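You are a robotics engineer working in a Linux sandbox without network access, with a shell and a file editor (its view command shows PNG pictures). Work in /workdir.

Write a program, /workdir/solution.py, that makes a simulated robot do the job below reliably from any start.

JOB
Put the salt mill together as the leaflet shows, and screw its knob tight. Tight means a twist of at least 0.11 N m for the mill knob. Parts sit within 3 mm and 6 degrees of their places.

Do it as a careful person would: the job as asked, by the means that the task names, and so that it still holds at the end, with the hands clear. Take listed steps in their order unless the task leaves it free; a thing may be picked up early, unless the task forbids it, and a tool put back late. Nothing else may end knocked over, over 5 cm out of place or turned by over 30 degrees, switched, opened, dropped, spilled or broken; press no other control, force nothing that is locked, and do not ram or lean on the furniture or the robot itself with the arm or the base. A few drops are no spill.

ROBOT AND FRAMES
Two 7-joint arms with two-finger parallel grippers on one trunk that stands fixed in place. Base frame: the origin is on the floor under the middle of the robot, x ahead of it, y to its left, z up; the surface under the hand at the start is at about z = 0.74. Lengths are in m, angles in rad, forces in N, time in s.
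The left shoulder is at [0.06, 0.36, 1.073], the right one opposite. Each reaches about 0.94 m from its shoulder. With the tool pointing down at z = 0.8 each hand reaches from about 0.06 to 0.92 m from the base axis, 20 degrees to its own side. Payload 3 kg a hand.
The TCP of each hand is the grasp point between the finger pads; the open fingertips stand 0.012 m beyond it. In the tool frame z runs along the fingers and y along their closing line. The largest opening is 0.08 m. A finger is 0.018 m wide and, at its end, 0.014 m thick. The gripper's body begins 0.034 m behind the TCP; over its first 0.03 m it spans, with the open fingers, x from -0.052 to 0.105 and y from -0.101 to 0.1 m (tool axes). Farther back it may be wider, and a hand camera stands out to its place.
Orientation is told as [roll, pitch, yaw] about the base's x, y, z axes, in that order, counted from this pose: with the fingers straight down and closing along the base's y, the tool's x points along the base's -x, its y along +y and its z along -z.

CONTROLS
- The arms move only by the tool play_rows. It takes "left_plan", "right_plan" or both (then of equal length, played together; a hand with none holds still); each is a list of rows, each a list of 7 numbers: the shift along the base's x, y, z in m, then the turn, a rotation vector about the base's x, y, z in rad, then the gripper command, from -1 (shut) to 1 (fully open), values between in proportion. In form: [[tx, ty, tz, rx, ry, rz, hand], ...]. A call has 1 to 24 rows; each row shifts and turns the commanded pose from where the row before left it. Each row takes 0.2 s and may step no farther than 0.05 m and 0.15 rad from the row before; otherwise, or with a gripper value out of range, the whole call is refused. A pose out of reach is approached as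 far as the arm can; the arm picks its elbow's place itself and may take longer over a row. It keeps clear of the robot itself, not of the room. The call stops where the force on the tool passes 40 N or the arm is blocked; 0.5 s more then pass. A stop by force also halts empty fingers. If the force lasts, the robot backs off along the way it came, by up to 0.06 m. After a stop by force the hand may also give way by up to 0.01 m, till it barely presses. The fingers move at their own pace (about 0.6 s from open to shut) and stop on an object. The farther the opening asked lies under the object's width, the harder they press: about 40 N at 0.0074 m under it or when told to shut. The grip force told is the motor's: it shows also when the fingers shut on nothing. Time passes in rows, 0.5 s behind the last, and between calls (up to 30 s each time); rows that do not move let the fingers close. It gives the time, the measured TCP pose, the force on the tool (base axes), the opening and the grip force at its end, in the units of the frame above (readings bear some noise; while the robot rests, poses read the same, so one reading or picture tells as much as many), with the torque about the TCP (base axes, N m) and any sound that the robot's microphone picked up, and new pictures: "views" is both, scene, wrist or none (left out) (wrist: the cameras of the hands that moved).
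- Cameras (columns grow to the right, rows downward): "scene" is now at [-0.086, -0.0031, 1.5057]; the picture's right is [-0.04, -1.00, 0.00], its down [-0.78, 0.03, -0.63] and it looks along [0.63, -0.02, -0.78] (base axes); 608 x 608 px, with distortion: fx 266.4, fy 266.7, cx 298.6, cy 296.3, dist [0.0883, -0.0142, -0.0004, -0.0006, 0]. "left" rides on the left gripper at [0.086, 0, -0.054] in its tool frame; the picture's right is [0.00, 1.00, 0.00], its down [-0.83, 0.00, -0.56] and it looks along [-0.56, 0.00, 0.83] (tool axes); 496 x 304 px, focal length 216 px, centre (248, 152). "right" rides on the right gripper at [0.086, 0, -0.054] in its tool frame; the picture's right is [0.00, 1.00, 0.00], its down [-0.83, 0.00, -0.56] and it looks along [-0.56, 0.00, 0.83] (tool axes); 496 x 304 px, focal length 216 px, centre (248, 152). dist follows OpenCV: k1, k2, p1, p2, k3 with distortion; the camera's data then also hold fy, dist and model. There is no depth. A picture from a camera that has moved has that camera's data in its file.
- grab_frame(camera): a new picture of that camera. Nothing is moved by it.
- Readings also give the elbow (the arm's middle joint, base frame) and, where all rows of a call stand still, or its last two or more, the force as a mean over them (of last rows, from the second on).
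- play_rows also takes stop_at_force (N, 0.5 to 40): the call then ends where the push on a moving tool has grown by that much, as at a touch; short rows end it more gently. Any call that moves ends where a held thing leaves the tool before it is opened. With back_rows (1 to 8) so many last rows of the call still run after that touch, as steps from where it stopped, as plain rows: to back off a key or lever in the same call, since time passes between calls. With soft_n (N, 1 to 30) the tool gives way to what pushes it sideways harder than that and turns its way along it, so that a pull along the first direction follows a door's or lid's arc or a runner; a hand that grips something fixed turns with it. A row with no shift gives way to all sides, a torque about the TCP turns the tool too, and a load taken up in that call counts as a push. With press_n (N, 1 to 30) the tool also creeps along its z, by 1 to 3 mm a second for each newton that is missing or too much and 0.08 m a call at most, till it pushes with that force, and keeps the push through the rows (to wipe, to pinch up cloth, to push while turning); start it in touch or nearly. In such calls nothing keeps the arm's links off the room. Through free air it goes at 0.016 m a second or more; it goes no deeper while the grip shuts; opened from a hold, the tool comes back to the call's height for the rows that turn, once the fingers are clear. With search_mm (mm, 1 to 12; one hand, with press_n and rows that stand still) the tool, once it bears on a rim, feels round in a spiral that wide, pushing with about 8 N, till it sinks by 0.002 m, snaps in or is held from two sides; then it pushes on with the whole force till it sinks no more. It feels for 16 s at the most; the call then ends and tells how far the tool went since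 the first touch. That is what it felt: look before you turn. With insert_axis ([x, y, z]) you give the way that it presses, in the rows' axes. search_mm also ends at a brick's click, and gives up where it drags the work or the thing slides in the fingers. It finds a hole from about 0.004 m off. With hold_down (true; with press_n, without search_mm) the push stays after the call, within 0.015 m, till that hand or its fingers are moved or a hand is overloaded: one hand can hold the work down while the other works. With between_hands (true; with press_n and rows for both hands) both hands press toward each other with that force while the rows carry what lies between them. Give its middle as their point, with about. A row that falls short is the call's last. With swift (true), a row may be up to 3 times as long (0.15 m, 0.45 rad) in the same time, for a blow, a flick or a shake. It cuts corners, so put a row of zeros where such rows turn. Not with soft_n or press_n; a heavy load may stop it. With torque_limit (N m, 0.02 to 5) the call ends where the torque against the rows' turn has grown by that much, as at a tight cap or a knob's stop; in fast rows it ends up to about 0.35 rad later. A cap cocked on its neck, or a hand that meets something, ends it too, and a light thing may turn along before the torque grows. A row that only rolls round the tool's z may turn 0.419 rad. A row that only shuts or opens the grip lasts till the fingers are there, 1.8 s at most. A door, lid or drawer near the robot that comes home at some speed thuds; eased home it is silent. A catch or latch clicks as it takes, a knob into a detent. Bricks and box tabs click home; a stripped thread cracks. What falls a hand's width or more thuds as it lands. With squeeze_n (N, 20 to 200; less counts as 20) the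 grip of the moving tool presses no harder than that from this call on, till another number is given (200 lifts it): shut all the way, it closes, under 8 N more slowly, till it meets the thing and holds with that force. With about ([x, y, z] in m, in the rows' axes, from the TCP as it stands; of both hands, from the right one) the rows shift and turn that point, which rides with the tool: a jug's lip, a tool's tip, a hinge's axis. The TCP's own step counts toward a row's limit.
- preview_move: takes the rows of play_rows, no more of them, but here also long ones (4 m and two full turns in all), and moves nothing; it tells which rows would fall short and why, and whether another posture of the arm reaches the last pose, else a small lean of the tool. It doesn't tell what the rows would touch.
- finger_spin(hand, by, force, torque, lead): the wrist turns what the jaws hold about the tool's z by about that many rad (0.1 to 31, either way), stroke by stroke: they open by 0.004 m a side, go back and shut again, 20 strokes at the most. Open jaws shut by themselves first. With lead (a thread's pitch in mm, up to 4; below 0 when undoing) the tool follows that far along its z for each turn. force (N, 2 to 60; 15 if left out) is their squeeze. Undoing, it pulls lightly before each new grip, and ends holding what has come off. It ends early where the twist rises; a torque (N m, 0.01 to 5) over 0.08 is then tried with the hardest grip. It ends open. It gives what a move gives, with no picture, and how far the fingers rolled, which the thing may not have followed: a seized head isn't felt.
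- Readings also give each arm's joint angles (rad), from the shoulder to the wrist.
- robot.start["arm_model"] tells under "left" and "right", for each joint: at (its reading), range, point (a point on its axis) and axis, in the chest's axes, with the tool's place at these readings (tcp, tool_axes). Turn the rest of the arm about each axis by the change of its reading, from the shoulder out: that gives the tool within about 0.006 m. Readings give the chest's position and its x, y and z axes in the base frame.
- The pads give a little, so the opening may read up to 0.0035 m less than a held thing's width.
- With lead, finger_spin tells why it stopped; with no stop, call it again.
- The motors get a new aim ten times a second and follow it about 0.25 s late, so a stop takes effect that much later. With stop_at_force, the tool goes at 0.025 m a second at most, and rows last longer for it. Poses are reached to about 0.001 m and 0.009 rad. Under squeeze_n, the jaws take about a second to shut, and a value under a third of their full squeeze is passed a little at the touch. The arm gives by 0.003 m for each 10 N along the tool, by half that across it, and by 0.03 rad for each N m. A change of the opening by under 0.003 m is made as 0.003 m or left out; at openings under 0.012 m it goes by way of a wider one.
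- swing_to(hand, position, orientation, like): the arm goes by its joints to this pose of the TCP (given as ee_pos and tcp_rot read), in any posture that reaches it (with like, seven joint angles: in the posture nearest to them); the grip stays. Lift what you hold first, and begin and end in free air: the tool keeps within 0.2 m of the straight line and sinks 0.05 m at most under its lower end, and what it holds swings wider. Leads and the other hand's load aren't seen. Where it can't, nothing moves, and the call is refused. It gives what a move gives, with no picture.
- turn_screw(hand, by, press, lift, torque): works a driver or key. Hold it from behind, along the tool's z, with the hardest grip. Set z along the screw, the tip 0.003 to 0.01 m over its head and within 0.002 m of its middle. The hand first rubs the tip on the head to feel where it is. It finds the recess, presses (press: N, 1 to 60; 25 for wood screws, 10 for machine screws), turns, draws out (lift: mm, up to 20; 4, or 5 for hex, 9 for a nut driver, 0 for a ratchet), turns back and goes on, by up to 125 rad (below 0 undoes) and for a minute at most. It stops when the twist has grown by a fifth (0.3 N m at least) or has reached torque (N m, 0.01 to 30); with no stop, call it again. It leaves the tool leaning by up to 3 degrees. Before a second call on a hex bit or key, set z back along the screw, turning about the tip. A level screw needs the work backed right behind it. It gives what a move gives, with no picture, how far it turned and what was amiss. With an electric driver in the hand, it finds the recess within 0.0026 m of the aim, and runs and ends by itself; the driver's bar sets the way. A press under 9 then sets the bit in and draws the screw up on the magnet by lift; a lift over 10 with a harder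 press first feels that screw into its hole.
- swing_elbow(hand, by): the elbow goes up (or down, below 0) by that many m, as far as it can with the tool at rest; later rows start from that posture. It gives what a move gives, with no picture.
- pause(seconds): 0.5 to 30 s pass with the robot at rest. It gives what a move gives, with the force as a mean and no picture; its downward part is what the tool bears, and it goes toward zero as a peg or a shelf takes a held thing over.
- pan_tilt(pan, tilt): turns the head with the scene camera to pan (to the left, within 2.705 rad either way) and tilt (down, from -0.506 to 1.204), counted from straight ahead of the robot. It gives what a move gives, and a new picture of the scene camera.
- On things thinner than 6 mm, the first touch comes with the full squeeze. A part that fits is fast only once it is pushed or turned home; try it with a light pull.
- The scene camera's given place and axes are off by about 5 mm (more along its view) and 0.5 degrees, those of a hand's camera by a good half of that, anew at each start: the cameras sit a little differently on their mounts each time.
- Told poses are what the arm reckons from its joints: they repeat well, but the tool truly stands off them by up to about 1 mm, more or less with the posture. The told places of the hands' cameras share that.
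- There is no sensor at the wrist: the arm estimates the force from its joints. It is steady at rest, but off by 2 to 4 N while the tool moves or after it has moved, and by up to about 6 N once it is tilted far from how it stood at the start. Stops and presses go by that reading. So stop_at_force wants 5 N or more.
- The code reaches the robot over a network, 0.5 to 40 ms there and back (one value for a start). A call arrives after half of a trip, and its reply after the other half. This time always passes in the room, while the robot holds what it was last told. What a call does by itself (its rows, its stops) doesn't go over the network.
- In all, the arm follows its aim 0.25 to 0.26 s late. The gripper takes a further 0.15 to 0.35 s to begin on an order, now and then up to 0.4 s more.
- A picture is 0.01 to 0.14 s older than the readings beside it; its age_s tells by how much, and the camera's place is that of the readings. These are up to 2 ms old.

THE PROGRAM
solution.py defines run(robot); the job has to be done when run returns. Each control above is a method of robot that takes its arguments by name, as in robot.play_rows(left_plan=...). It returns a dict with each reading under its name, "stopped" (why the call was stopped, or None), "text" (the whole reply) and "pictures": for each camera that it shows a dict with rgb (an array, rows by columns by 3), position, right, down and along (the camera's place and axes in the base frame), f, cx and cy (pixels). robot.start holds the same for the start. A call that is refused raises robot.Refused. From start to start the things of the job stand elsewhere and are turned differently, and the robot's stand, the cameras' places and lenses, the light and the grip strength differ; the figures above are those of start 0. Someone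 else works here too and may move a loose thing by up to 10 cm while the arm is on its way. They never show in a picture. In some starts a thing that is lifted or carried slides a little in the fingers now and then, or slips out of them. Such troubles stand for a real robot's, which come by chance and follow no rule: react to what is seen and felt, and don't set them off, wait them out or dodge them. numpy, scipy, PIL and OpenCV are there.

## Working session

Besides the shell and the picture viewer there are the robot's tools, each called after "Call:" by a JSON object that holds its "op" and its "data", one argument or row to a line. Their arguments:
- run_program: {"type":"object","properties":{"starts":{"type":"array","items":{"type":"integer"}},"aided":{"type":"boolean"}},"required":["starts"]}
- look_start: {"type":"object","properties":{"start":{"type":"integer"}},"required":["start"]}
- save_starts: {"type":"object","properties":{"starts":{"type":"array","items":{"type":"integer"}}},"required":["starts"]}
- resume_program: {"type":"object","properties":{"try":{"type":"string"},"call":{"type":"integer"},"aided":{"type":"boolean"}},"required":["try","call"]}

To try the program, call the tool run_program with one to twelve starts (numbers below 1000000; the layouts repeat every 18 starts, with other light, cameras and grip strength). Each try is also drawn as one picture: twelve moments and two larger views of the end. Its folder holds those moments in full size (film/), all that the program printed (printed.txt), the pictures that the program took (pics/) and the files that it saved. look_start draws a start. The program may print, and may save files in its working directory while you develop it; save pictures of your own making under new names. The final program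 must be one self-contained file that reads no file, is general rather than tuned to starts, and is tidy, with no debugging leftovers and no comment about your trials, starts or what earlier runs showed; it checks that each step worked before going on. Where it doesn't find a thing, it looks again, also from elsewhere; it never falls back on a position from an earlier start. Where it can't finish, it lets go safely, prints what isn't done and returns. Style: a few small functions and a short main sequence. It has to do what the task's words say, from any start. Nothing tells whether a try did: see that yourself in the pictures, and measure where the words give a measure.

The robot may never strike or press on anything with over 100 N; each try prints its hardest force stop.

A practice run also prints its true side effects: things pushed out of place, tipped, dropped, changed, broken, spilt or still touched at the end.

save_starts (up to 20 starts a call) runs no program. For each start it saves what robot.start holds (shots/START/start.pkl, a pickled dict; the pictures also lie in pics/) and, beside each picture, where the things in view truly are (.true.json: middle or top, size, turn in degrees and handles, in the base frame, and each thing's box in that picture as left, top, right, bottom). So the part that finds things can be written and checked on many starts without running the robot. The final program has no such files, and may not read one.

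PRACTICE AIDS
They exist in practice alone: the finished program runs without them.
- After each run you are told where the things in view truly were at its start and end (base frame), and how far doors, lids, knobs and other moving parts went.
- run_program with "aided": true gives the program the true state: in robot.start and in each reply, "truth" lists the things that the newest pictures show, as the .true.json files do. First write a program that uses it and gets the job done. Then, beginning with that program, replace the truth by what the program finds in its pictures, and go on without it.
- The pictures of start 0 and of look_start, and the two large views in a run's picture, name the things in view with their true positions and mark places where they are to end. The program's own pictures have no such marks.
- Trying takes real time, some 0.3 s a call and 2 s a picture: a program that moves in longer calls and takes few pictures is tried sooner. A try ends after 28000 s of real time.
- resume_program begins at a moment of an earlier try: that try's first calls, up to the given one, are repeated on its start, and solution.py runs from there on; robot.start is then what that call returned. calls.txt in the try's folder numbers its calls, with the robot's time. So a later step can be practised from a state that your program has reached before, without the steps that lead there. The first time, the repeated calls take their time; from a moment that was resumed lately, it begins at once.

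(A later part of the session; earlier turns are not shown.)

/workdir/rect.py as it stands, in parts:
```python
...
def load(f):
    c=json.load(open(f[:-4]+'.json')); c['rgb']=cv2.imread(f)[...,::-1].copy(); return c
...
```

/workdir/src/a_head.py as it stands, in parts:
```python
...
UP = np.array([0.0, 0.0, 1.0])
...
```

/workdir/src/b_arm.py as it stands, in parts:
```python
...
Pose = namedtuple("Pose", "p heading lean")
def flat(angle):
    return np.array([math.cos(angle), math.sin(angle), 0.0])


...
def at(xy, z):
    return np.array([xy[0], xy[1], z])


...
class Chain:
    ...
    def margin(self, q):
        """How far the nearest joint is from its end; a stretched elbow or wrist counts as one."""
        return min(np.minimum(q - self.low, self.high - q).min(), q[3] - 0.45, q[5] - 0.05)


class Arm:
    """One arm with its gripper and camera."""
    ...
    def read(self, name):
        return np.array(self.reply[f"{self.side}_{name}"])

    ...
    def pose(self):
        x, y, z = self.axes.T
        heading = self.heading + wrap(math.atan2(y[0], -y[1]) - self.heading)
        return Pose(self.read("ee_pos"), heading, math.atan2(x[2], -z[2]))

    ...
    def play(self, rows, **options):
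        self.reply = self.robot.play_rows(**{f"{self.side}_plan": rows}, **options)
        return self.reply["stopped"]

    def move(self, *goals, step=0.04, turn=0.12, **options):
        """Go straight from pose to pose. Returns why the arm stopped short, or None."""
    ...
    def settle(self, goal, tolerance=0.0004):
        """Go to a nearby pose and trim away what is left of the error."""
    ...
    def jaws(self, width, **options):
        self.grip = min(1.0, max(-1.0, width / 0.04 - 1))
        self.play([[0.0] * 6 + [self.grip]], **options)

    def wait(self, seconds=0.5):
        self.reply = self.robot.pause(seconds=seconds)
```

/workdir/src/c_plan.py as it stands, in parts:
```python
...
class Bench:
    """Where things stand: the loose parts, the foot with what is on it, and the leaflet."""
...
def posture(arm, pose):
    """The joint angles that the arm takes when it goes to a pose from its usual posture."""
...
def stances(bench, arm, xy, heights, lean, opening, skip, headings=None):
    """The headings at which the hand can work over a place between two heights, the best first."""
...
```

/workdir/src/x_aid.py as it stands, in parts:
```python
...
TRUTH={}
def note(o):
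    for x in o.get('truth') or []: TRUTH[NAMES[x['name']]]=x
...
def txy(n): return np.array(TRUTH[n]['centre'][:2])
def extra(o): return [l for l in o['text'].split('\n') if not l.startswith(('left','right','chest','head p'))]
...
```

Call:
{"op": "resume_program", "data": {
  "try": "008_start10",
  "call": 282,
  "aided": true
}}

```text
start 10: the program ran to its end; ended at 536 s after 43 calls; force stops 0; side effects: mill head is still touched; mill knob is still touched; picture: runs/009_start10/film.png
truly, at the start (base frame, m): mill foot middle [0.615, 0.029, 0.821], turned 0.0 degrees; grinding cone middle [0.535, -0.024, 0.749], turned 56.0 degrees; grinding ring middle [0.629, -0.126, 0.75], turned -52.0 degrees; mill spring middle [0.627, 0.192, 0.749], turned -73.0 degrees; mill housing middle [0.735, -0.185, 0.765], turned -4.0 degrees; clear barrel middle [0.734, 0.026, 0.77], turned 68.0 degrees; barrel plate middle [0.621, -0.373, 0.747], turned 104.0 degrees; mill head middle [0.756, 0.251, 0.753], turned 105.0 degrees; mill knob middle [0.574, -0.279, 0.749], turned -118.0 degrees; salt mill leaflet middle [0.919, -0.061, 0.873], turned -88.0 degrees
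truly, at the end (base frame, m): mill foot middle [0.613, 0.039, 0.821], turned -28.0 degrees; grinding cone middle [0.613, 0.04, 0.763], turned 61.0 degrees; grinding ring middle [0.613, 0.04, 0.764], turned -73.0 degrees; mill spring middle [0.613, 0.04, 0.782], turned -99.0 degrees; mill housing middle [0.613, 0.039, 0.779], turned -27.0 degrees; clear barrel middle [0.613, 0.039, 0.827], turned 35.0 degrees; barrel plate middle [0.613, 0.04, 0.858], turned 82.0 degrees; mill head middle [0.613, 0.04, 0.879], turned 69.0 degrees; mill knob middle [0.613, 0.039, 0.901], turned 168.0 degrees; salt mill leaflet middle [0.919, -0.061, 0.873], turned -88.0 degrees
Pose(p=array([0.6125, 0.0332, 0.9103]), heading=2.5748166586640253, lean=0.016001567860410716) [ 0.681  0.579 -0.075  1.663  0.063  0.92   1.147] 0.0377 []
free [-1.7 -3.  -0.5] [ 0.49 -0.06 -0.28]
back [-1.1 -1.1  0.5] [ 0.15 -0.15 -0.11]
back [-1.2 -1.5  0. ] [ 0.16 -0.12 -0.21]
fwd [-0.9 -1.9  0.9] [ 0.16 -0.11 -0.27]
fwd [ 0.7 -2.8  0.9] [ 0.23  0.23 -0.12]
fwd [ 0.1 -2.4 -0.6] [ 0.29  0.32 -0.17]
shut 0.0247 37.3 [-0.2 -3.1 -0.5] [ 0.28  0.35 -0.18]
press [0.6122 0.0359 0.9054] [-3.3 -5.8 20. ] [ 0.12  0.2  -0.07] ['clock: 517.9']
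176.9 [0.6127 0.0362 0.9052] [-2.1 -5.1 17.3] [0.28 0.04 0.08] [] None knob -148.0 [0.892, 0.911] foot -14.0 [0.611 0.037]
173.6 [0.6127 0.0363 0.905 ] [-2.5 -3.2 19.9] [ 0.04 -0.02  0.01] [] None knob -151.0 [0.892, 0.911] foot -14.0 [0.611 0.037]
170.2 [0.6125 0.0364 0.9049] [-3.2 -4.3 20.8] [ 0.2  -0.15 -0.08] [] None knob -154.0 [0.892, 0.911] foot -14.0 [0.611 0.037]
166.8 [0.6127 0.0371 0.9048] [-4.4 -3.9 18.9] [0.   0.   0.08] [] None knob -157.0 [0.892, 0.911] foot -15.0 [0.611 0.037]
163.3 [0.6124 0.0371 0.9043] [-5.6 -5.2 20.6] [ 0.4  -0.06 -0.17] [] None knob -161.0 [0.892, 0.911] foot -16.0 [0.611 0.038]
159.6 [0.6121 0.0375 0.904 ] [-4.2 -5.  18.4] [0.26 0.17 0.05] [] None knob -164.0 [0.892, 0.911] foot -17.0 [0.611 0.038]
156.1 [0.6119 0.0378 0.9039] [-5.7 -2.  20.1] [0.03 0.04 0.03] [] None knob -168.0 [0.892, 0.911] foot -19.0 [0.611 0.039]
152.8 [0.6116 0.0389 0.904 ] [-5.3 -1.3 18.8] [ 0.18 -0.06 -0.09] [] None knob -171.0 [0.892, 0.91] foot -22.0 [0.611 0.04 ]
149.4 [0.6116 0.0388 0.904 ] [-2.8  0.4 19.1] [-0.21 -0.04  0.05] [] None knob -175.0 [0.892, 0.91] foot -22.0 [0.611 0.04 ]
146.2 [0.6118 0.0387 0.904 ] [-4.7  0.8 20.5] [-0.23 -0.27  0.09] [] None knob -178.0 [0.892, 0.91] foot -22.0 [0.611 0.04 ]
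142.4 [0.6118 0.039  0.904 ] [-4.1  2.  19.4] [-0.13 -0.08  0.19] [] None knob 178.0 [0.892, 0.91] foot -23.0 [0.611 0.04 ]
139.3 [0.6123 0.039  0.9039] [-2.8  1.1 18.7] [ 0.03 -0.07  0.25] [] None knob 175.0 [0.892, 0.91] foot -24.0 [0.612 0.04 ]
135.7 [0.6128 0.0386 0.9039] [ 0.2 -0.8 21.9] [0.35 0.29 0.06] [] None knob 171.0 [0.892, 0.91] foot -26.0 [0.612 0.04 ]
132.3 [0.6138 0.038  0.9036] [ 0.  -2.  21.6] [-0.03  0.28  0.11] [] None knob 168.0 [0.892, 0.91] foot -28.0 [0.613 0.039]
```

```bash
cd /workdir; cat > src/x_main.py <<'E'
def run(robot):
    a=Arm(robot,'right'); a.heading=3.0
    l=Arm(robot,'left'); l.heading=3.8
    note(robot.grab_frame(camera='right')); note(robot.grab_frame(camera='scene'))
    a.jaws(0.04)
    F=txy('knob')
    a.settle(Pose(at(F,0.908),3.6,0.0))
    b=Bench(); b.places={'foot':F}; L=TRUTH['card']; an=math.radians(L['yaw']+90); b.card=(*(txy('card')-0.0965*flat(an)[:2]),an)
    lean=math.radians(82)
    ss=stances(b,l,F,[0.9,0.795],lean,0.08,('mill','foot'))
    print([(round(s.heading,2),round(s.merit,2)) for s in ss])
    h=min(ss,key=lambda s:abs(s.heading-4.8)).heading
    l.jaws(0.08)
    back=at(F,0.795)-0.09*flat(h)
    l.move(Pose(at(back-0.08*flat(h),1.0),h,lean),Pose(back,h,lean))
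    print(l.read('joint angles'),l.pose)
    l.settle(Pose(at(F,0.795)-0.002*flat(h),h,lean))
    l.jaws(0,squeeze_n=40); l.wait(); print('hold',l.width,l.read('ft_force'))
    l.play([[0,0,0,0,0,0,l.grip]]*10,press_n=15,insert_axis=[0,0,-1],hold_down=True); print(l.pose.p,l.read('ft_force'),extra(l.reply),l.reply['stopped'])
    def rep(t):
        note(robot.grab_frame(camera='left')); note(robot.grab_frame(camera='right'))
        print(t,'%.1f'%math.degrees(a.pose.heading),a.pose.p,a.read('ft_force'),a.read('ft_torque'),a.reply['left_ft_force'],extra(a.reply)[1:],a.reply['stopped'],'knob',TRUTH['knob']['yaw'],TRUTH['knob']['foot_top_z'],'foot',TRUTH['foot']['yaw'],txy('foot'),'housing',TRUTH['housing']['yaw'])
    a.wait(); rep('start')
    for tq in (0.15,0.2,0.3,0.45,0.7):
        a.reply=robot.finger_spin(hand='right',by=2.0,force=15,torque=tq,lead=1.0); rep(tq)
E
cat src/a_head.py src/b_arm.py src/c_plan.py src/x_aid.py src/x_main.py > solution.py
```

```text
(no output)
```

Call:
{"op": "resume_program", "data": {
  "try": "008_start10",
  "call": 282,
  "aided": true
}}

```text
start 10: the program ran to its end; ended at 617 s after 34 calls; force stops 0; side effects: mill housing is still touched; picture: runs/010_start10/film.png
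truly, at the start (base frame, m): mill foot middle [0.615, 0.029, 0.821], turned 0.0 degrees; grinding cone middle [0.535, -0.024, 0.749], turned 56.0 degrees; grinding ring middle [0.629, -0.126, 0.75], turned -52.0 degrees; mill spring middle [0.627, 0.192, 0.749], turned -73.0 degrees; mill housing middle [0.735, -0.185, 0.765], turned -4.0 degrees; clear barrel middle [0.734, 0.026, 0.77], turned 68.0 degrees; barrel plate middle [0.621, -0.373, 0.747], turned 104.0 degrees; mill head middle [0.756, 0.251, 0.753], turned 105.0 degrees; mill knob middle [0.574, -0.279, 0.749], turned -118.0 degrees; salt mill leaflet middle [0.919, -0.061, 0.873], turned -88.0 degrees
truly, at the end (base frame, m): mill foot middle [0.611, 0.035, 0.821], turned -13.0 degrees; grinding cone middle [0.611, 0.036, 0.763], turned 76.0 degrees; grinding ring middle [0.611, 0.036, 0.764], turned -58.0 degrees; mill spring middle [0.611, 0.036, 0.782], turned -84.0 degrees; mill housing middle [0.611, 0.035, 0.779], turned -12.0 degrees; clear barrel middle [0.611, 0.035, 0.827], turned 50.0 degrees; barrel plate middle [0.611, 0.035, 0.858], turned 97.0 degrees; mill head middle [0.611, 0.036, 0.879], turned 84.0 degrees; mill knob middle [0.611, 0.035, 0.901], turned 176.0 degrees; salt mill leaflet middle [0.919, -0.061, 0.873], turned -88.0 degrees
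[(np.float64(0.25), 2.0), (np.float64(0.52), 2.0), (np.float64(0.78), 2.0), (np.float64(4.44), 2.0), (np.float64(4.7), 2.0), (np.float64(4.97), 2.0), (np.float64(1.04), np.float64(1.92)), (np.float64(4.18), np.float64(1.91)), (np.float64(5.23), np.float64(1.71)), (np.float64(-0.01), np.float64(1.7)), (np.float64(1.3), np.float64(1.65)), (np.float64(3.92), np.float64(1.65))]
[ 0.443  0.899 -0.403  1.894  1.796  1.665  0.442] Pose(p=array([0.6121, 0.1259, 0.7957]), heading=np.float64(4.703693913302726), lean=1.435008114975212)
hold 0.0557 [-0.8 -1.1  0.6]
[0.6106 0.0389 0.7948] [-4.6  1.8 14.6] ['clock: 523.8'] None
start 206.6 [0.6113 0.0366 0.9086] [-1.6 -2.3  1.1] [ 0.27 -0.17 -0.03] [-3.8, 1.4, 13.9] [] None knob -144.0 [0.892, 0.91] foot -13.0 [0.61  0.036] housing -12.0
0.15 185.1 [0.6112 0.0352 0.9087] [-1.1 -0.8  0.6] [ 0.1  -0.12 -0.12] [-3.4, 1.3, 13.8] ['fingers rolled: 0.209', 'strokes: 2', 'stopped: the twist at the wrist rose to the torque asked for'] the twist at the wrist rose to the torque asked for knob -152.0 [0.892, 0.91] foot -13.0 [0.61  0.036] housing -12.0
0.2 160.8 [0.6108 0.0351 0.9086] [-1.1 -1.3  0.7] [ 0.33  0.03 -0.25] [-3.9, 1.7, 15.1] ['fingers rolled: 0.192', 'strokes: 2', 'stopped: the twist at the wrist rose to the torque asked for'] the twist at the wrist rose to the torque asked for knob -177.0 [0.892, 0.91] foot -13.0 [0.61  0.036] housing -12.0
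0.3 107.0 [0.6107 0.0342 0.9086] [-1.4 -1.8  0. ] [ 0.12 -0.25 -0.23] [-3.4, 1.6, 15.5] ['fingers rolled: 2.007', 'strokes: 2'] None knob 176.0 [0.892, 0.91] foot -13.0 [0.611 0.036] housing -12.0
0.45 113.0 [0.6107 0.0345 0.91  ] [-0.3 -2.   0.1] [ 0.14 -0.07 -0.24] [-1.4, 1.5, 15.5] ['fingers rolled: 2.007', 'strokes: 2'] None knob 176.0 [0.892, 0.91] foot -13.0 [0.611 0.035] housing -12.0
0.7 118.8 [0.6108 0.0343 0.9098] [-0.2 -3.1  0.5] [ 0.41  0.01 -0.01] [-0.2, 1.5, 14.8] ['fingers rolled: 2.007', 'strokes: 2'] None knob 176.0 [0.892, 0.91] foot -13.0 [0.611 0.035] housing -12.0
```

```bash
cd /workdir; python3 - <<'E'
s=open('src/x_main.py').read()
s=s[:s.index("    def rep(t):")]+'''    def tz(n=8):
        v=[];w=[]
        for i in range(n):
            a.wait(); v.append(a.read('ft_torque')[2]); w.append(a.reply['left_ft_torque'][2])
        return v,w
    def rep(t):
        ex=extra(a.reply)[1:]
        v,w=tz()
        note(robot.grab_frame(camera='right'))
        print(t,'%.1f'%math.degrees(a.pose.heading),'tz %.3f sd %.3f left %.3f'%(np.mean(v),np.std(v),np.mean(w)),np.round(v,2),ex,'knob',TRUTH['knob']['yaw'],TRUTH['knob']['foot_top_z'][0],'foot',TRUTH['foot']['yaw'])
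    a.play([[0,0,0,0,0,0.1,a.grip]]*2); rep('back')
    a.play([[0,0,0,0,0,-0.05,a.grip]]*2); rep('fwd')
    a.play([[0,0,0,0,0,-0.05,a.grip]]*2); rep('fwd')
    a.jaws(0,squeeze_n=200); a.wait(); rep('shut')
    for k in range(14):
        a.play([[0,0,0,0,0,-0.045 if k<8 else -0.09,a.grip]]*2); rep(k)
    a.jaws(0.034); rep('open')
'''
open('src/x_main.py','w').write(s)
E
cat src/a_head.py src/b_arm.py src/c_plan.py src/x_aid.py src/x_main.py > solution.py
```

```text
(no output)
```

Call:
{"op": "resume_program", "data": {
  "try": "008_start10",
  "call": 282,
  "aided": true
}}

```text
start 10: the program ran to its end; ended at 695 s after 207 calls; force stops 0; side effects: mill housing is still touched; picture: runs/011_start10/film.png
truly, at the start (base frame, m): mill foot middle [0.615, 0.029, 0.821], turned 0.0 degrees; grinding cone middle [0.535, -0.024, 0.749], turned 56.0 degrees; grinding ring middle [0.629, -0.126, 0.75], turned -52.0 degrees; mill spring middle [0.627, 0.192, 0.749], turned -73.0 degrees; mill housing middle [0.735, -0.185, 0.765], turned -4.0 degrees; clear barrel middle [0.734, 0.026, 0.77], turned 68.0 degrees; barrel plate middle [0.621, -0.373, 0.747], turned 104.0 degrees; mill head middle [0.756, 0.251, 0.753], turned 105.0 degrees; mill knob middle [0.574, -0.279, 0.749], turned -118.0 degrees; salt mill leaflet middle [0.919, -0.061, 0.873], turned -88.0 degrees
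truly, at the end (base frame, m): mill foot middle [0.611, 0.036, 0.821], turned -14.0 degrees; grinding cone middle [0.611, 0.037, 0.763], turned 76.0 degrees; grinding ring middle [0.611, 0.037, 0.764], turned -59.0 degrees; mill housing middle [0.611, 0.036, 0.779], turned -12.0 degrees; clear barrel middle [0.611, 0.036, 0.827], turned 50.0 degrees; barrel plate middle [0.611, 0.036, 0.858], turned 96.0 degrees; mill head middle [0.611, 0.036, 0.879], turned 84.0 degrees; mill knob middle [0.611, 0.036, 0.901], turned 139.0 degrees; salt mill leaflet middle [0.919, -0.061, 0.873], turned -88.0 degrees
 0.442] Pose(p=array([0.6121, 0.1259, 0.7957]), heading=np.float64(4.703693913302726), lean=1.435008114975212)
hold 0.0557 [-0.8 -1.1  0.6]
[0.6106 0.0389 0.7948] [-4.6  1.8 14.6] ['clock: 523.8'] None
back 218.0 tz -0.193 sd 0.007 left -0.004 [-0.2  -0.19 -0.19 -0.2  -0.19 -0.2  -0.19 -0.18] [] knob -144.0 0.892 foot -13.0
fwd 212.4 tz -0.146 sd 0.015 left 0.006 [-0.17 -0.17 -0.14 -0.13 -0.13 -0.14 -0.15 -0.14] [] knob -144.0 0.892 foot -13.0
fwd 206.6 tz -0.138 sd 0.008 left 0.024 [-0.14 -0.13 -0.14 -0.14 -0.14 -0.15 -0.12 -0.14] [] knob -144.0 0.892 foot -13.0
shut 206.5 tz -0.164 sd 0.038 left 0.055 [-0.07 -0.15 -0.16 -0.2  -0.18 -0.19 -0.18 -0.18] [] knob -144.0 0.892 foot -13.0
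0 201.2 tz -0.124 sd 0.029 left 0.100 [-0.1  -0.08 -0.13 -0.18 -0.12 -0.12 -0.11 -0.15] [] knob -143.0 0.892 foot -13.0
1 196.2 tz -0.174 sd 0.044 left 0.144 [-0.19 -0.21 -0.21 -0.2  -0.09 -0.11 -0.18 -0.2 ] [] knob -143.0 0.892 foot -13.0
2 191.1 tz -0.107 sd 0.047 left 0.069 [-0.06 -0.11 -0.02 -0.14 -0.16 -0.15 -0.14 -0.08] [] knob -147.0 0.892 foot -13.0
3 185.9 tz -0.250 sd 0.057 left -0.007 [-0.27 -0.16 -0.26 -0.24 -0.23 -0.27 -0.2  -0.37] [] knob -152.0 0.892 foot -13.0
4 180.7 tz -0.172 sd 0.050 left 0.019 [-0.11 -0.11 -0.14 -0.17 -0.16 -0.2  -0.24 -0.25] [] knob -157.0 0.892 foot -13.0
5 175.5 tz -0.224 sd 0.054 left -0.116 [-0.1  -0.29 -0.22 -0.25 -0.19 -0.26 -0.24 -0.24] [] knob -162.0 0.892 foot -13.0
6 170.7 tz -0.247 sd 0.067 left -0.120 [-0.26 -0.17 -0.36 -0.23 -0.17 -0.25 -0.2  -0.34] [] knob -166.0 0.892 foot -13.0
7 165.5 tz -0.245 sd 0.049 left -0.010 [-0.19 -0.25 -0.17 -0.21 -0.3  -0.31 -0.24 -0.29] [] knob -171.0 0.892 foot -13.0
8 155.0 tz -0.041 sd 0.039 left -0.114 [ 0.03 -0.09 -0.01 -0.09 -0.03 -0.07 -0.02 -0.05] [] knob 178.0 0.892 foot -14.0
9 144.9 tz 0.079 sd 0.053 left -0.194 [ 0.16  0.05  0.12  0.11  0.03  0.09 -0.02  0.09] [] knob 169.0 0.892 foot -14.0
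10 134.5 tz -0.048 sd 0.088 left -0.053 [ 0.1  -0.04  0.03  0.01 -0.07 -0.17 -0.17 -0.07] [] knob 159.0 0.892 foot -14.0
11 124.2 tz 0.042 sd 0.074 left -0.163 [ 0.16  0.1   0.06 -0.07  0.09  0.02 -0.06  0.04] [] knob 149.0 0.892 foot -14.0
12 114.0 tz 0.043 sd 0.084 left -0.209 [ 0.21  0.09  0.06  0.04  0.04  0.03 -0.1  -0.03] [] knob 139.0 0.892 foot -14.0
13 103.7 tz 0.001 sd 0.072 left -0.181 [ 0.13  0.07  0.04 -0.08 -0.04 -0.1  -0.01  0.  ] [] knob 139.0 0.892 foot -14.0
open 103.2 tz -0.245 sd 0.011 left -0.125 [-0.26 -0.23 -0.25 -0.26 -0.24 -0.25 -0.23 -0.24] [] knob 139.0 0.892 foot -14.0
```

```bash
cd /workdir
python3 - <<'E'
s=open('src/x_main.py').read()
s=s[:s.index("    def tz(n=8):")].replace('0.908','0.9065')+'''    def rep(t):
        ex=extra(a.reply)[1:]; st=a.reply['stopped']
        note(robot.grab_frame(camera='right'))
        print(t,'hand %.1f'%math.degrees(a.pose.heading),'tz',a.read('ft_torque')[2],'w',a.width,ex,st and st[:60],'knob',(-144-TRUTH['knob']['yaw']+180)%360-180,'foot',TRUTH['foot']['yaw'])
    a.jaws(0,squeeze_n=200); a.wait(); rep('shut')
    for tq in (0.05,0.08,0.11,0.15,0.2,0.25,0.3,0.4):
        a.move(a.pose._replace(heading=3.6+0.7),turn=0.2); rep(' undone')
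        for k in range(3):
            st=a.play([[0,0,0,0,0,-0.04,a.grip]]*24,torque_limit=tq)
            if st: break
        rep(tq); a.heading=a.pose.heading=None or a.pose.heading
'''.replace("a.heading=a.pose.heading=None or a.pose.heading","a.heading=3.0")
open('src/x_main.py','w').write(s)
E
cat src/a_head.py src/b_arm.py src/c_plan.py src/x_aid.py src/x_main.py > solution.py
```

```text
(no output)
```

Call:
{"op": "resume_program", "data": {
  "try": "008_start10",
  "call": 282,
  "aided": true
}}

```text
start 10: the program ran to its end; ended at 575 s after 54 calls; force stops 0; side effects: mill housing is still touched; mill knob is still touched; picture: runs/012_start10/film.png
truly, at the start (base frame, m): mill foot middle [0.615, 0.029, 0.821], turned 0.0 degrees; grinding cone middle [0.535, -0.024, 0.749], turned 56.0 degrees; grinding ring middle [0.629, -0.126, 0.75], turned -52.0 degrees; mill spring middle [0.627, 0.192, 0.749], turned -73.0 degrees; mill housing middle [0.735, -0.185, 0.765], turned -4.0 degrees; clear barrel middle [0.734, 0.026, 0.77], turned 68.0 degrees; barrel plate middle [0.621, -0.373, 0.747], turned 104.0 degrees; mill head middle [0.756, 0.251, 0.753], turned 105.0 degrees; mill knob middle [0.574, -0.279, 0.749], turned -118.0 degrees; salt mill leaflet middle [0.919, -0.061, 0.873], turned -88.0 degrees
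truly, at the end (base frame, m): mill foot middle [0.611, 0.036, 0.821], turned -14.0 degrees; grinding cone middle [0.611, 0.036, 0.763], turned 76.0 degrees; grinding ring middle [0.611, 0.036, 0.764], turned -58.0 degrees; mill spring middle [0.611, 0.036, 0.782], turned -84.0 degrees; mill housing middle [0.611, 0.036, 0.779], turned -12.0 degrees; clear barrel middle [0.611, 0.035, 0.827], turned 50.0 degrees; barrel plate middle [0.611, 0.036, 0.858], turned 96.0 degrees; mill head middle [0.611, 0.036, 0.879], turned 84.0 degrees; mill knob middle [0.611, 0.036, 0.901], turned 168.0 degrees; salt mill leaflet middle [0.919, -0.061, 0.873], turned -88.0 degrees
0376 0.7948] [-4.9  2.5 16.2] ['clock: 523.6'] None
shut hand 206.1 tz -0.26 w 0.0247 [] None knob 0.0 foot -13.0
 undone hand 246.4 tz -0.19 w 0.0247 [] None knob -40.0 foot -13.0
0.05 hand 240.1 tz -0.32 w 0.0246 ['stopped in row 4 (right hand): the torque grew by the amount asked; the commanded pose is now the measured one'] stopped in row 4 (right hand): the torque grew by the amount knob -34.0 foot -13.0
 undone hand 246.4 tz -0.05 w 0.0246 [] None knob -41.0 foot -13.0
0.08 hand 240.1 tz -0.09 w 0.0246 ['stopped in row 4 (right hand): the torque grew by the amount asked; the commanded pose is now the measured one'] stopped in row 4 (right hand): the torque grew by the amount knob -34.0 foot -13.0
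 undone hand 246.7 tz -0.05 w 0.0246 [] None knob -41.0 foot -13.0
0.11 hand 236.2 tz -0.12 w 0.0246 ['stopped in row 6 (right hand): the torque grew by the amount asked; the commanded pose is now the measured one'] stopped in row 6 (right hand): the torque grew by the amount knob -31.0 foot -13.0
 undone hand 246.5 tz -0.2 w 0.0246 [] None knob -41.0 foot -13.0
0.15 hand 231.4 tz -0.24 w 0.0246 ['stopped in row 8 (right hand): the torque grew by the amount asked; the commanded pose is now the measured one'] stopped in row 8 (right hand): the torque grew by the amount knob -26.0 foot -13.0
 undone hand 246.6 tz -0.22 w 0.0246 [] None knob -41.0 foot -13.0
0.2 hand 233.4 tz -0.11 w 0.0246 ['stopped in row 7 (right hand): the torque grew by the amount asked; the commanded pose is now the measured one'] stopped in row 7 (right hand): the torque grew by the amount knob -28.0 foot -13.0
 undone hand 246.4 tz -0.05 w 0.0246 [] None knob -41.0 foot -13.0
0.25 hand 162.1 tz -0.1 w 0.0235 ['stopped in row 14 (right hand): the torque grew by the amount asked; the commanded pose is now the measured one'] stopped in row 14 (right hand): the torque grew by the amoun knob 31.0 foot -13.0
 undone hand 246.9 tz -0.16 w 0.0234 [] None knob -54.0 foot -13.0
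0.3 hand 175.2 tz -0.27 w 0.0234 ['stopped in row 8 (right hand): the torque grew by the amount asked; the commanded pose is now the measured one'] stopped in row 8 (right hand): the torque grew by the amount knob 18.0 foot -13.0
 undone hand 246.8 tz -0.07 w 0.0234 [] None knob -54.0 foot -13.0
0.4 hand 144.4 tz -0.07 w 0.0235 ['stopped in row 22 (right hand): the torque grew by the amount asked; the commanded pose is now the measured one'] stopped in row 22 (right hand): the torque grew by the amoun knob 48.0 foot -14.0
```

```bash
cd /workdir; cat runs/012*/printed.txt | tail -17 | cut -c1-200
```

```text
shut hand 206.1 tz -0.26 w 0.0247 [] None knob 0.0 foot -13.0
 undone hand 246.4 tz -0.19 w 0.0247 [] None knob -40.0 foot -13.0
0.05 hand 240.1 tz -0.32 w 0.0246 ['stopped in row 4 (right hand): the torque grew by the amount asked; the commanded pose is now the measured one'] stopped in row 4 (right hand): the torque grew by t
 undone hand 246.4 tz -0.05 w 0.0246 [] None knob -41.0 foot -13.0
0.08 hand 240.1 tz -0.09 w 0.0246 ['stopped in row 4 (right hand): the torque grew by the amount asked; the commanded pose is now the measured one'] stopped in row 4 (right hand): the torque grew by t
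 undone hand 246.7 tz -0.05 w 0.0246 [] None knob -41.0 foot -13.0
0.11 hand 236.2 tz -0.12 w 0.0246 ['stopped in row 6 (right hand): the torque grew by the amount asked; the commanded pose is now the measured one'] stopped in row 6 (right hand): the torque grew by t
 undone hand 246.5 tz -0.2 w 0.0246 [] None knob -41.0 foot -13.0
0.15 hand 231.4 tz -0.24 w 0.0246 ['stopped in row 8 (right hand): the torque grew by the amount asked; the commanded pose is now the measured one'] stopped in row 8 (right hand): the torque grew by t
 undone hand 246.6 tz -0.22 w 0.0246 [] None knob -41.0 foot -13.0
0.2 hand 233.4 tz -0.11 w 0.0246 ['stopped in row 7 (right hand): the torque grew by the amount asked; the commanded pose is now the measured one'] stopped in row 7 (right hand): the torque grew by th
 undone hand 246.4 tz -0.05 w 0.0246 [] None knob -41.0 foot -13.0
0.25 hand 162.1 tz -0.1 w 0.0235 ['stopped in row 14 (right hand): the torque grew by the amount asked; the commanded pose is now the measured one'] stopped in row 14 (right hand): the torque grew by 
 undone hand 246.9 tz -0.16 w 0.0234 [] None knob -54.0 foot -13.0
0.3 hand 175.2 tz -0.27 w 0.0234 ['stopped in row 8 (right hand): the torque grew by the amount asked; the commanded pose is now the measured one'] stopped in row 8 (right hand): the torque grew by th
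 undone hand 246.8 tz -0.07 w 0.0234 [] None knob -54.0 foot -13.0
0.4 hand 144.4 tz -0.07 w 0.0235 ['stopped in row 22 (right hand): the torque grew by the amount asked; the commanded pose is now the measured one'] stopped in row 22 (right hand): the torque grew by 
```

```bash
cd /workdir
python3 - <<'E'
import pickle,types
exec(''.join(open('src/'+f).read() for f in ['a_head.py','b_arm.py','c_plan.py']))
rb=types.SimpleNamespace(start=pickle.load(open('shots/0/start.pkl','rb')))
L,R=Arm(rb,'left'),Arm(rb,'right')
np.set_printoptions(precision=2,suppress=True,linewidth=200)
for M in ([0.5,0,1.1],[0.58,0,1.1],[0.5,0.0,1.2]):
  for hd in (60,75,90,105,120):
    h=math.radians(hd); M=np.array(M)
    qa=posture(R,Pose(M,h,math.radians(100))); qb=posture(L,Pose(M+0.03*flat(h)+0.03*UP,h,math.radians(-90)))
    print(M,hd,None if qa is None else (qa,round(R.chain.margin(qa),2)),None if qb is None else (qb,round(L.chain.margin(qb),2)))
E
```

```text
[0.5 0.  1.1] 60 (array([ 0.44, -0.09,  0.11,  2.56,  2.6 ,  1.16,  0.34]), np.float64(0.26)) (array([ 0.2 ,  0.26,  0.04,  1.98,  1.38,  1.79, -2.25]), np.float64(1.06))
[0.5 0.  1.1] 75 (array([ 0.34, -0.02,  0.1 ,  2.5 ,  2.25,  1.31,  0.51]), np.float64(0.54)) (array([ 0.25,  0.09,  0.01,  2.21,  1.57,  1.57, -2.29]), np.float64(0.83))
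[0.5 0.  1.1] 90 (array([0.26, 0.08, 0.09, 2.38, 1.95, 1.48, 0.63]), np.float64(0.66)) (array([ 0.31, -0.07,  0.  ,  2.39,  1.79,  1.34, -2.35]), np.float64(0.64))
[0.5 0.  1.1] 105 (array([0.23, 0.21, 0.08, 2.22, 1.71, 1.66, 0.72]), np.float64(0.82)) None
[0.5 0.  1.1] 120 (array([0.21, 0.35, 0.08, 2.02, 1.51, 1.84, 0.79]), np.float64(1.02)) None
[0.58 0.   1.1 ] 60 (array([0.35, 0.09, 0.11, 2.34, 2.5 , 1.15, 0.4 ]), np.float64(0.36)) (array([ 0.15,  0.48,  0.06,  1.66,  1.37,  1.82, -2.16]), np.float64(1.21))
[0.58 0.   1.1 ] 75 (array([0.27, 0.17, 0.1 , 2.26, 2.17, 1.3 , 0.57]), np.float64(0.69)) (array([ 0.19,  0.3 ,  0.03,  1.93,  1.54,  1.6 , -2.22]), np.float64(1.11))
[0.58 0.   1.1 ] 90 (array([0.21, 0.27, 0.1 , 2.13, 1.9 , 1.48, 0.7 ]), np.float64(0.91)) (array([ 0.25,  0.14,  0.02,  2.14,  1.74,  1.37, -2.3 ]), np.float64(0.9))
[0.58 0.   1.1 ] 105 (array([0.18, 0.4 , 0.09, 1.94, 1.67, 1.67, 0.81]), np.float64(1.09)) None
[0.58 0.   1.1 ] 120 (array([0.17, 0.55, 0.09, 1.71, 1.5 , 1.87, 0.9 ]), np.float64(1.18)) None
[0.5 0.  1.2] 60 (array([ 0.46, -0.28,  0.11,  2.48,  2.55,  0.93,  0.51]), np.float64(0.32)) (array([ 0.2 ,  0.14,  0.04,  1.91,  1.43,  1.82, -2.06]), np.float64(1.13))
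[0.5 0.  1.2] 75 (array([ 0.37, -0.21,  0.1 ,  2.44,  2.21,  1.16,  0.72]), np.float64(0.6)) (array([ 0.25, -0.05,  0.01,  2.14,  1.57,  1.58, -2.09]), np.float64(0.9))
[0.5 0.  1.2] 90 (array([ 0.28, -0.1 ,  0.09,  2.34,  1.95,  1.41,  0.84]), np.float64(0.69)) (array([ 0.32, -0.22,  0.01,  2.32,  1.74,  1.29, -2.12]), np.float64(0.72))
[0.5 0.  1.2] 105 (array([0.23, 0.04, 0.08, 2.19, 1.74, 1.64, 0.92]), np.float64(0.85)) None
[0.5 0.  1.2] 120 (array([0.21, 0.19, 0.08, 1.99, 1.57, 1.86, 0.98]), np.float64(1.04)) None
```

```bash
cd /workdir && ls -la . src runs
```

```text
.:
total 88
drwxr-xr-x  8 agent agent  4096 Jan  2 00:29 .
drwxr-xr-x 22 root  root   4096 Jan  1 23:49 ..
-rw-r--r--  1 agent agent  1724 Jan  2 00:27 kin.py
-rw-r--r--  1 agent agent  1832 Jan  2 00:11 lib0.py
-rw-r--r--  1 agent agent  2230 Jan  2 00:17 main0.py
-rw-r--r--  1 agent agent   639 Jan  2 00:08 mont.py
-rw-r--r--  1 agent agent   477 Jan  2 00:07 montage.py
drwxr-xr-x  2 agent agent  4096 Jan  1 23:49 pics
-rw-r--r--  1 agent agent  1404 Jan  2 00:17 rect.py
drwxr-xr-x 13 agent agent  4096 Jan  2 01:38 runs
drwxr-xr-x 20 agent agent  4096 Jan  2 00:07 shots
-rw-r--r--  1 agent agent   556 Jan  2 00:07 show_truth.py
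-rw-r--r--  1 agent agent 17447 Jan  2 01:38 solution.py
drwxr-xr-x  2 agent agent  4096 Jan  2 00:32 src
drwxr-xr-x  3 agent agent  4096 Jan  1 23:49 start0
-rw-r--r--  1 agent agent  1491 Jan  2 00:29 t_plan.py
drwxr-xr-x  2 agent agent  4096 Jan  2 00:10 v

runs:
total 52
drwxr-xr-x 13 agent agent 4096 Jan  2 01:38 .
drwxr-xr-x  8 agent agent 4096 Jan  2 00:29 ..
drwxr-xr-x  4 agent agent 4096 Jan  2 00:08 002_start0
drwxr-xr-x  4 agent agent 4096 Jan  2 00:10 003_start10
drwxr-xr-x  4 agent agent 4096 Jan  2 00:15 004_start10
drwxr-xr-x  4 agent agent 4096 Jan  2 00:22 005_start10
drwxr-xr-x  4 agent agent 4096 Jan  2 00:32 006_start10
drwxr-xr-x  4 agent agent 4096 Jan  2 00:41 007_start10
drwxr-xr-x  4 agent agent 4096 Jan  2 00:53 008_start10
drwxr-xr-x  4 agent agent 4096 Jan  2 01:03 009_start10
drwxr-xr-x  4 agent agent 4096 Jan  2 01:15 010_start10
drwxr-xr-x  4 agent agent 4096 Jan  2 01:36 011_start10
drwxr-xr-x  4 agent agent 4096 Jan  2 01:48 012_start10

src:
total 36
drwxr-xr-x 2 agent agent 4096 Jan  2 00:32 .
drwxr-xr-x 8 agent agent 4096 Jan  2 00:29 ..
-rw-r--r-- 1 agent agent 1208 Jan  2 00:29 a_head.py
-rw-r--r-- 1 agent agent 5735 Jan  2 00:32 b_arm.py
-rw-r--r-- 1 agent agent 4921 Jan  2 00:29 c_plan.py
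-rw-r--r-- 1 agent agent 3910 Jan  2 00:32 x_aid.py
-rw-r--r-- 1 agent agent 1673 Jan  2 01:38 x_main.py
```

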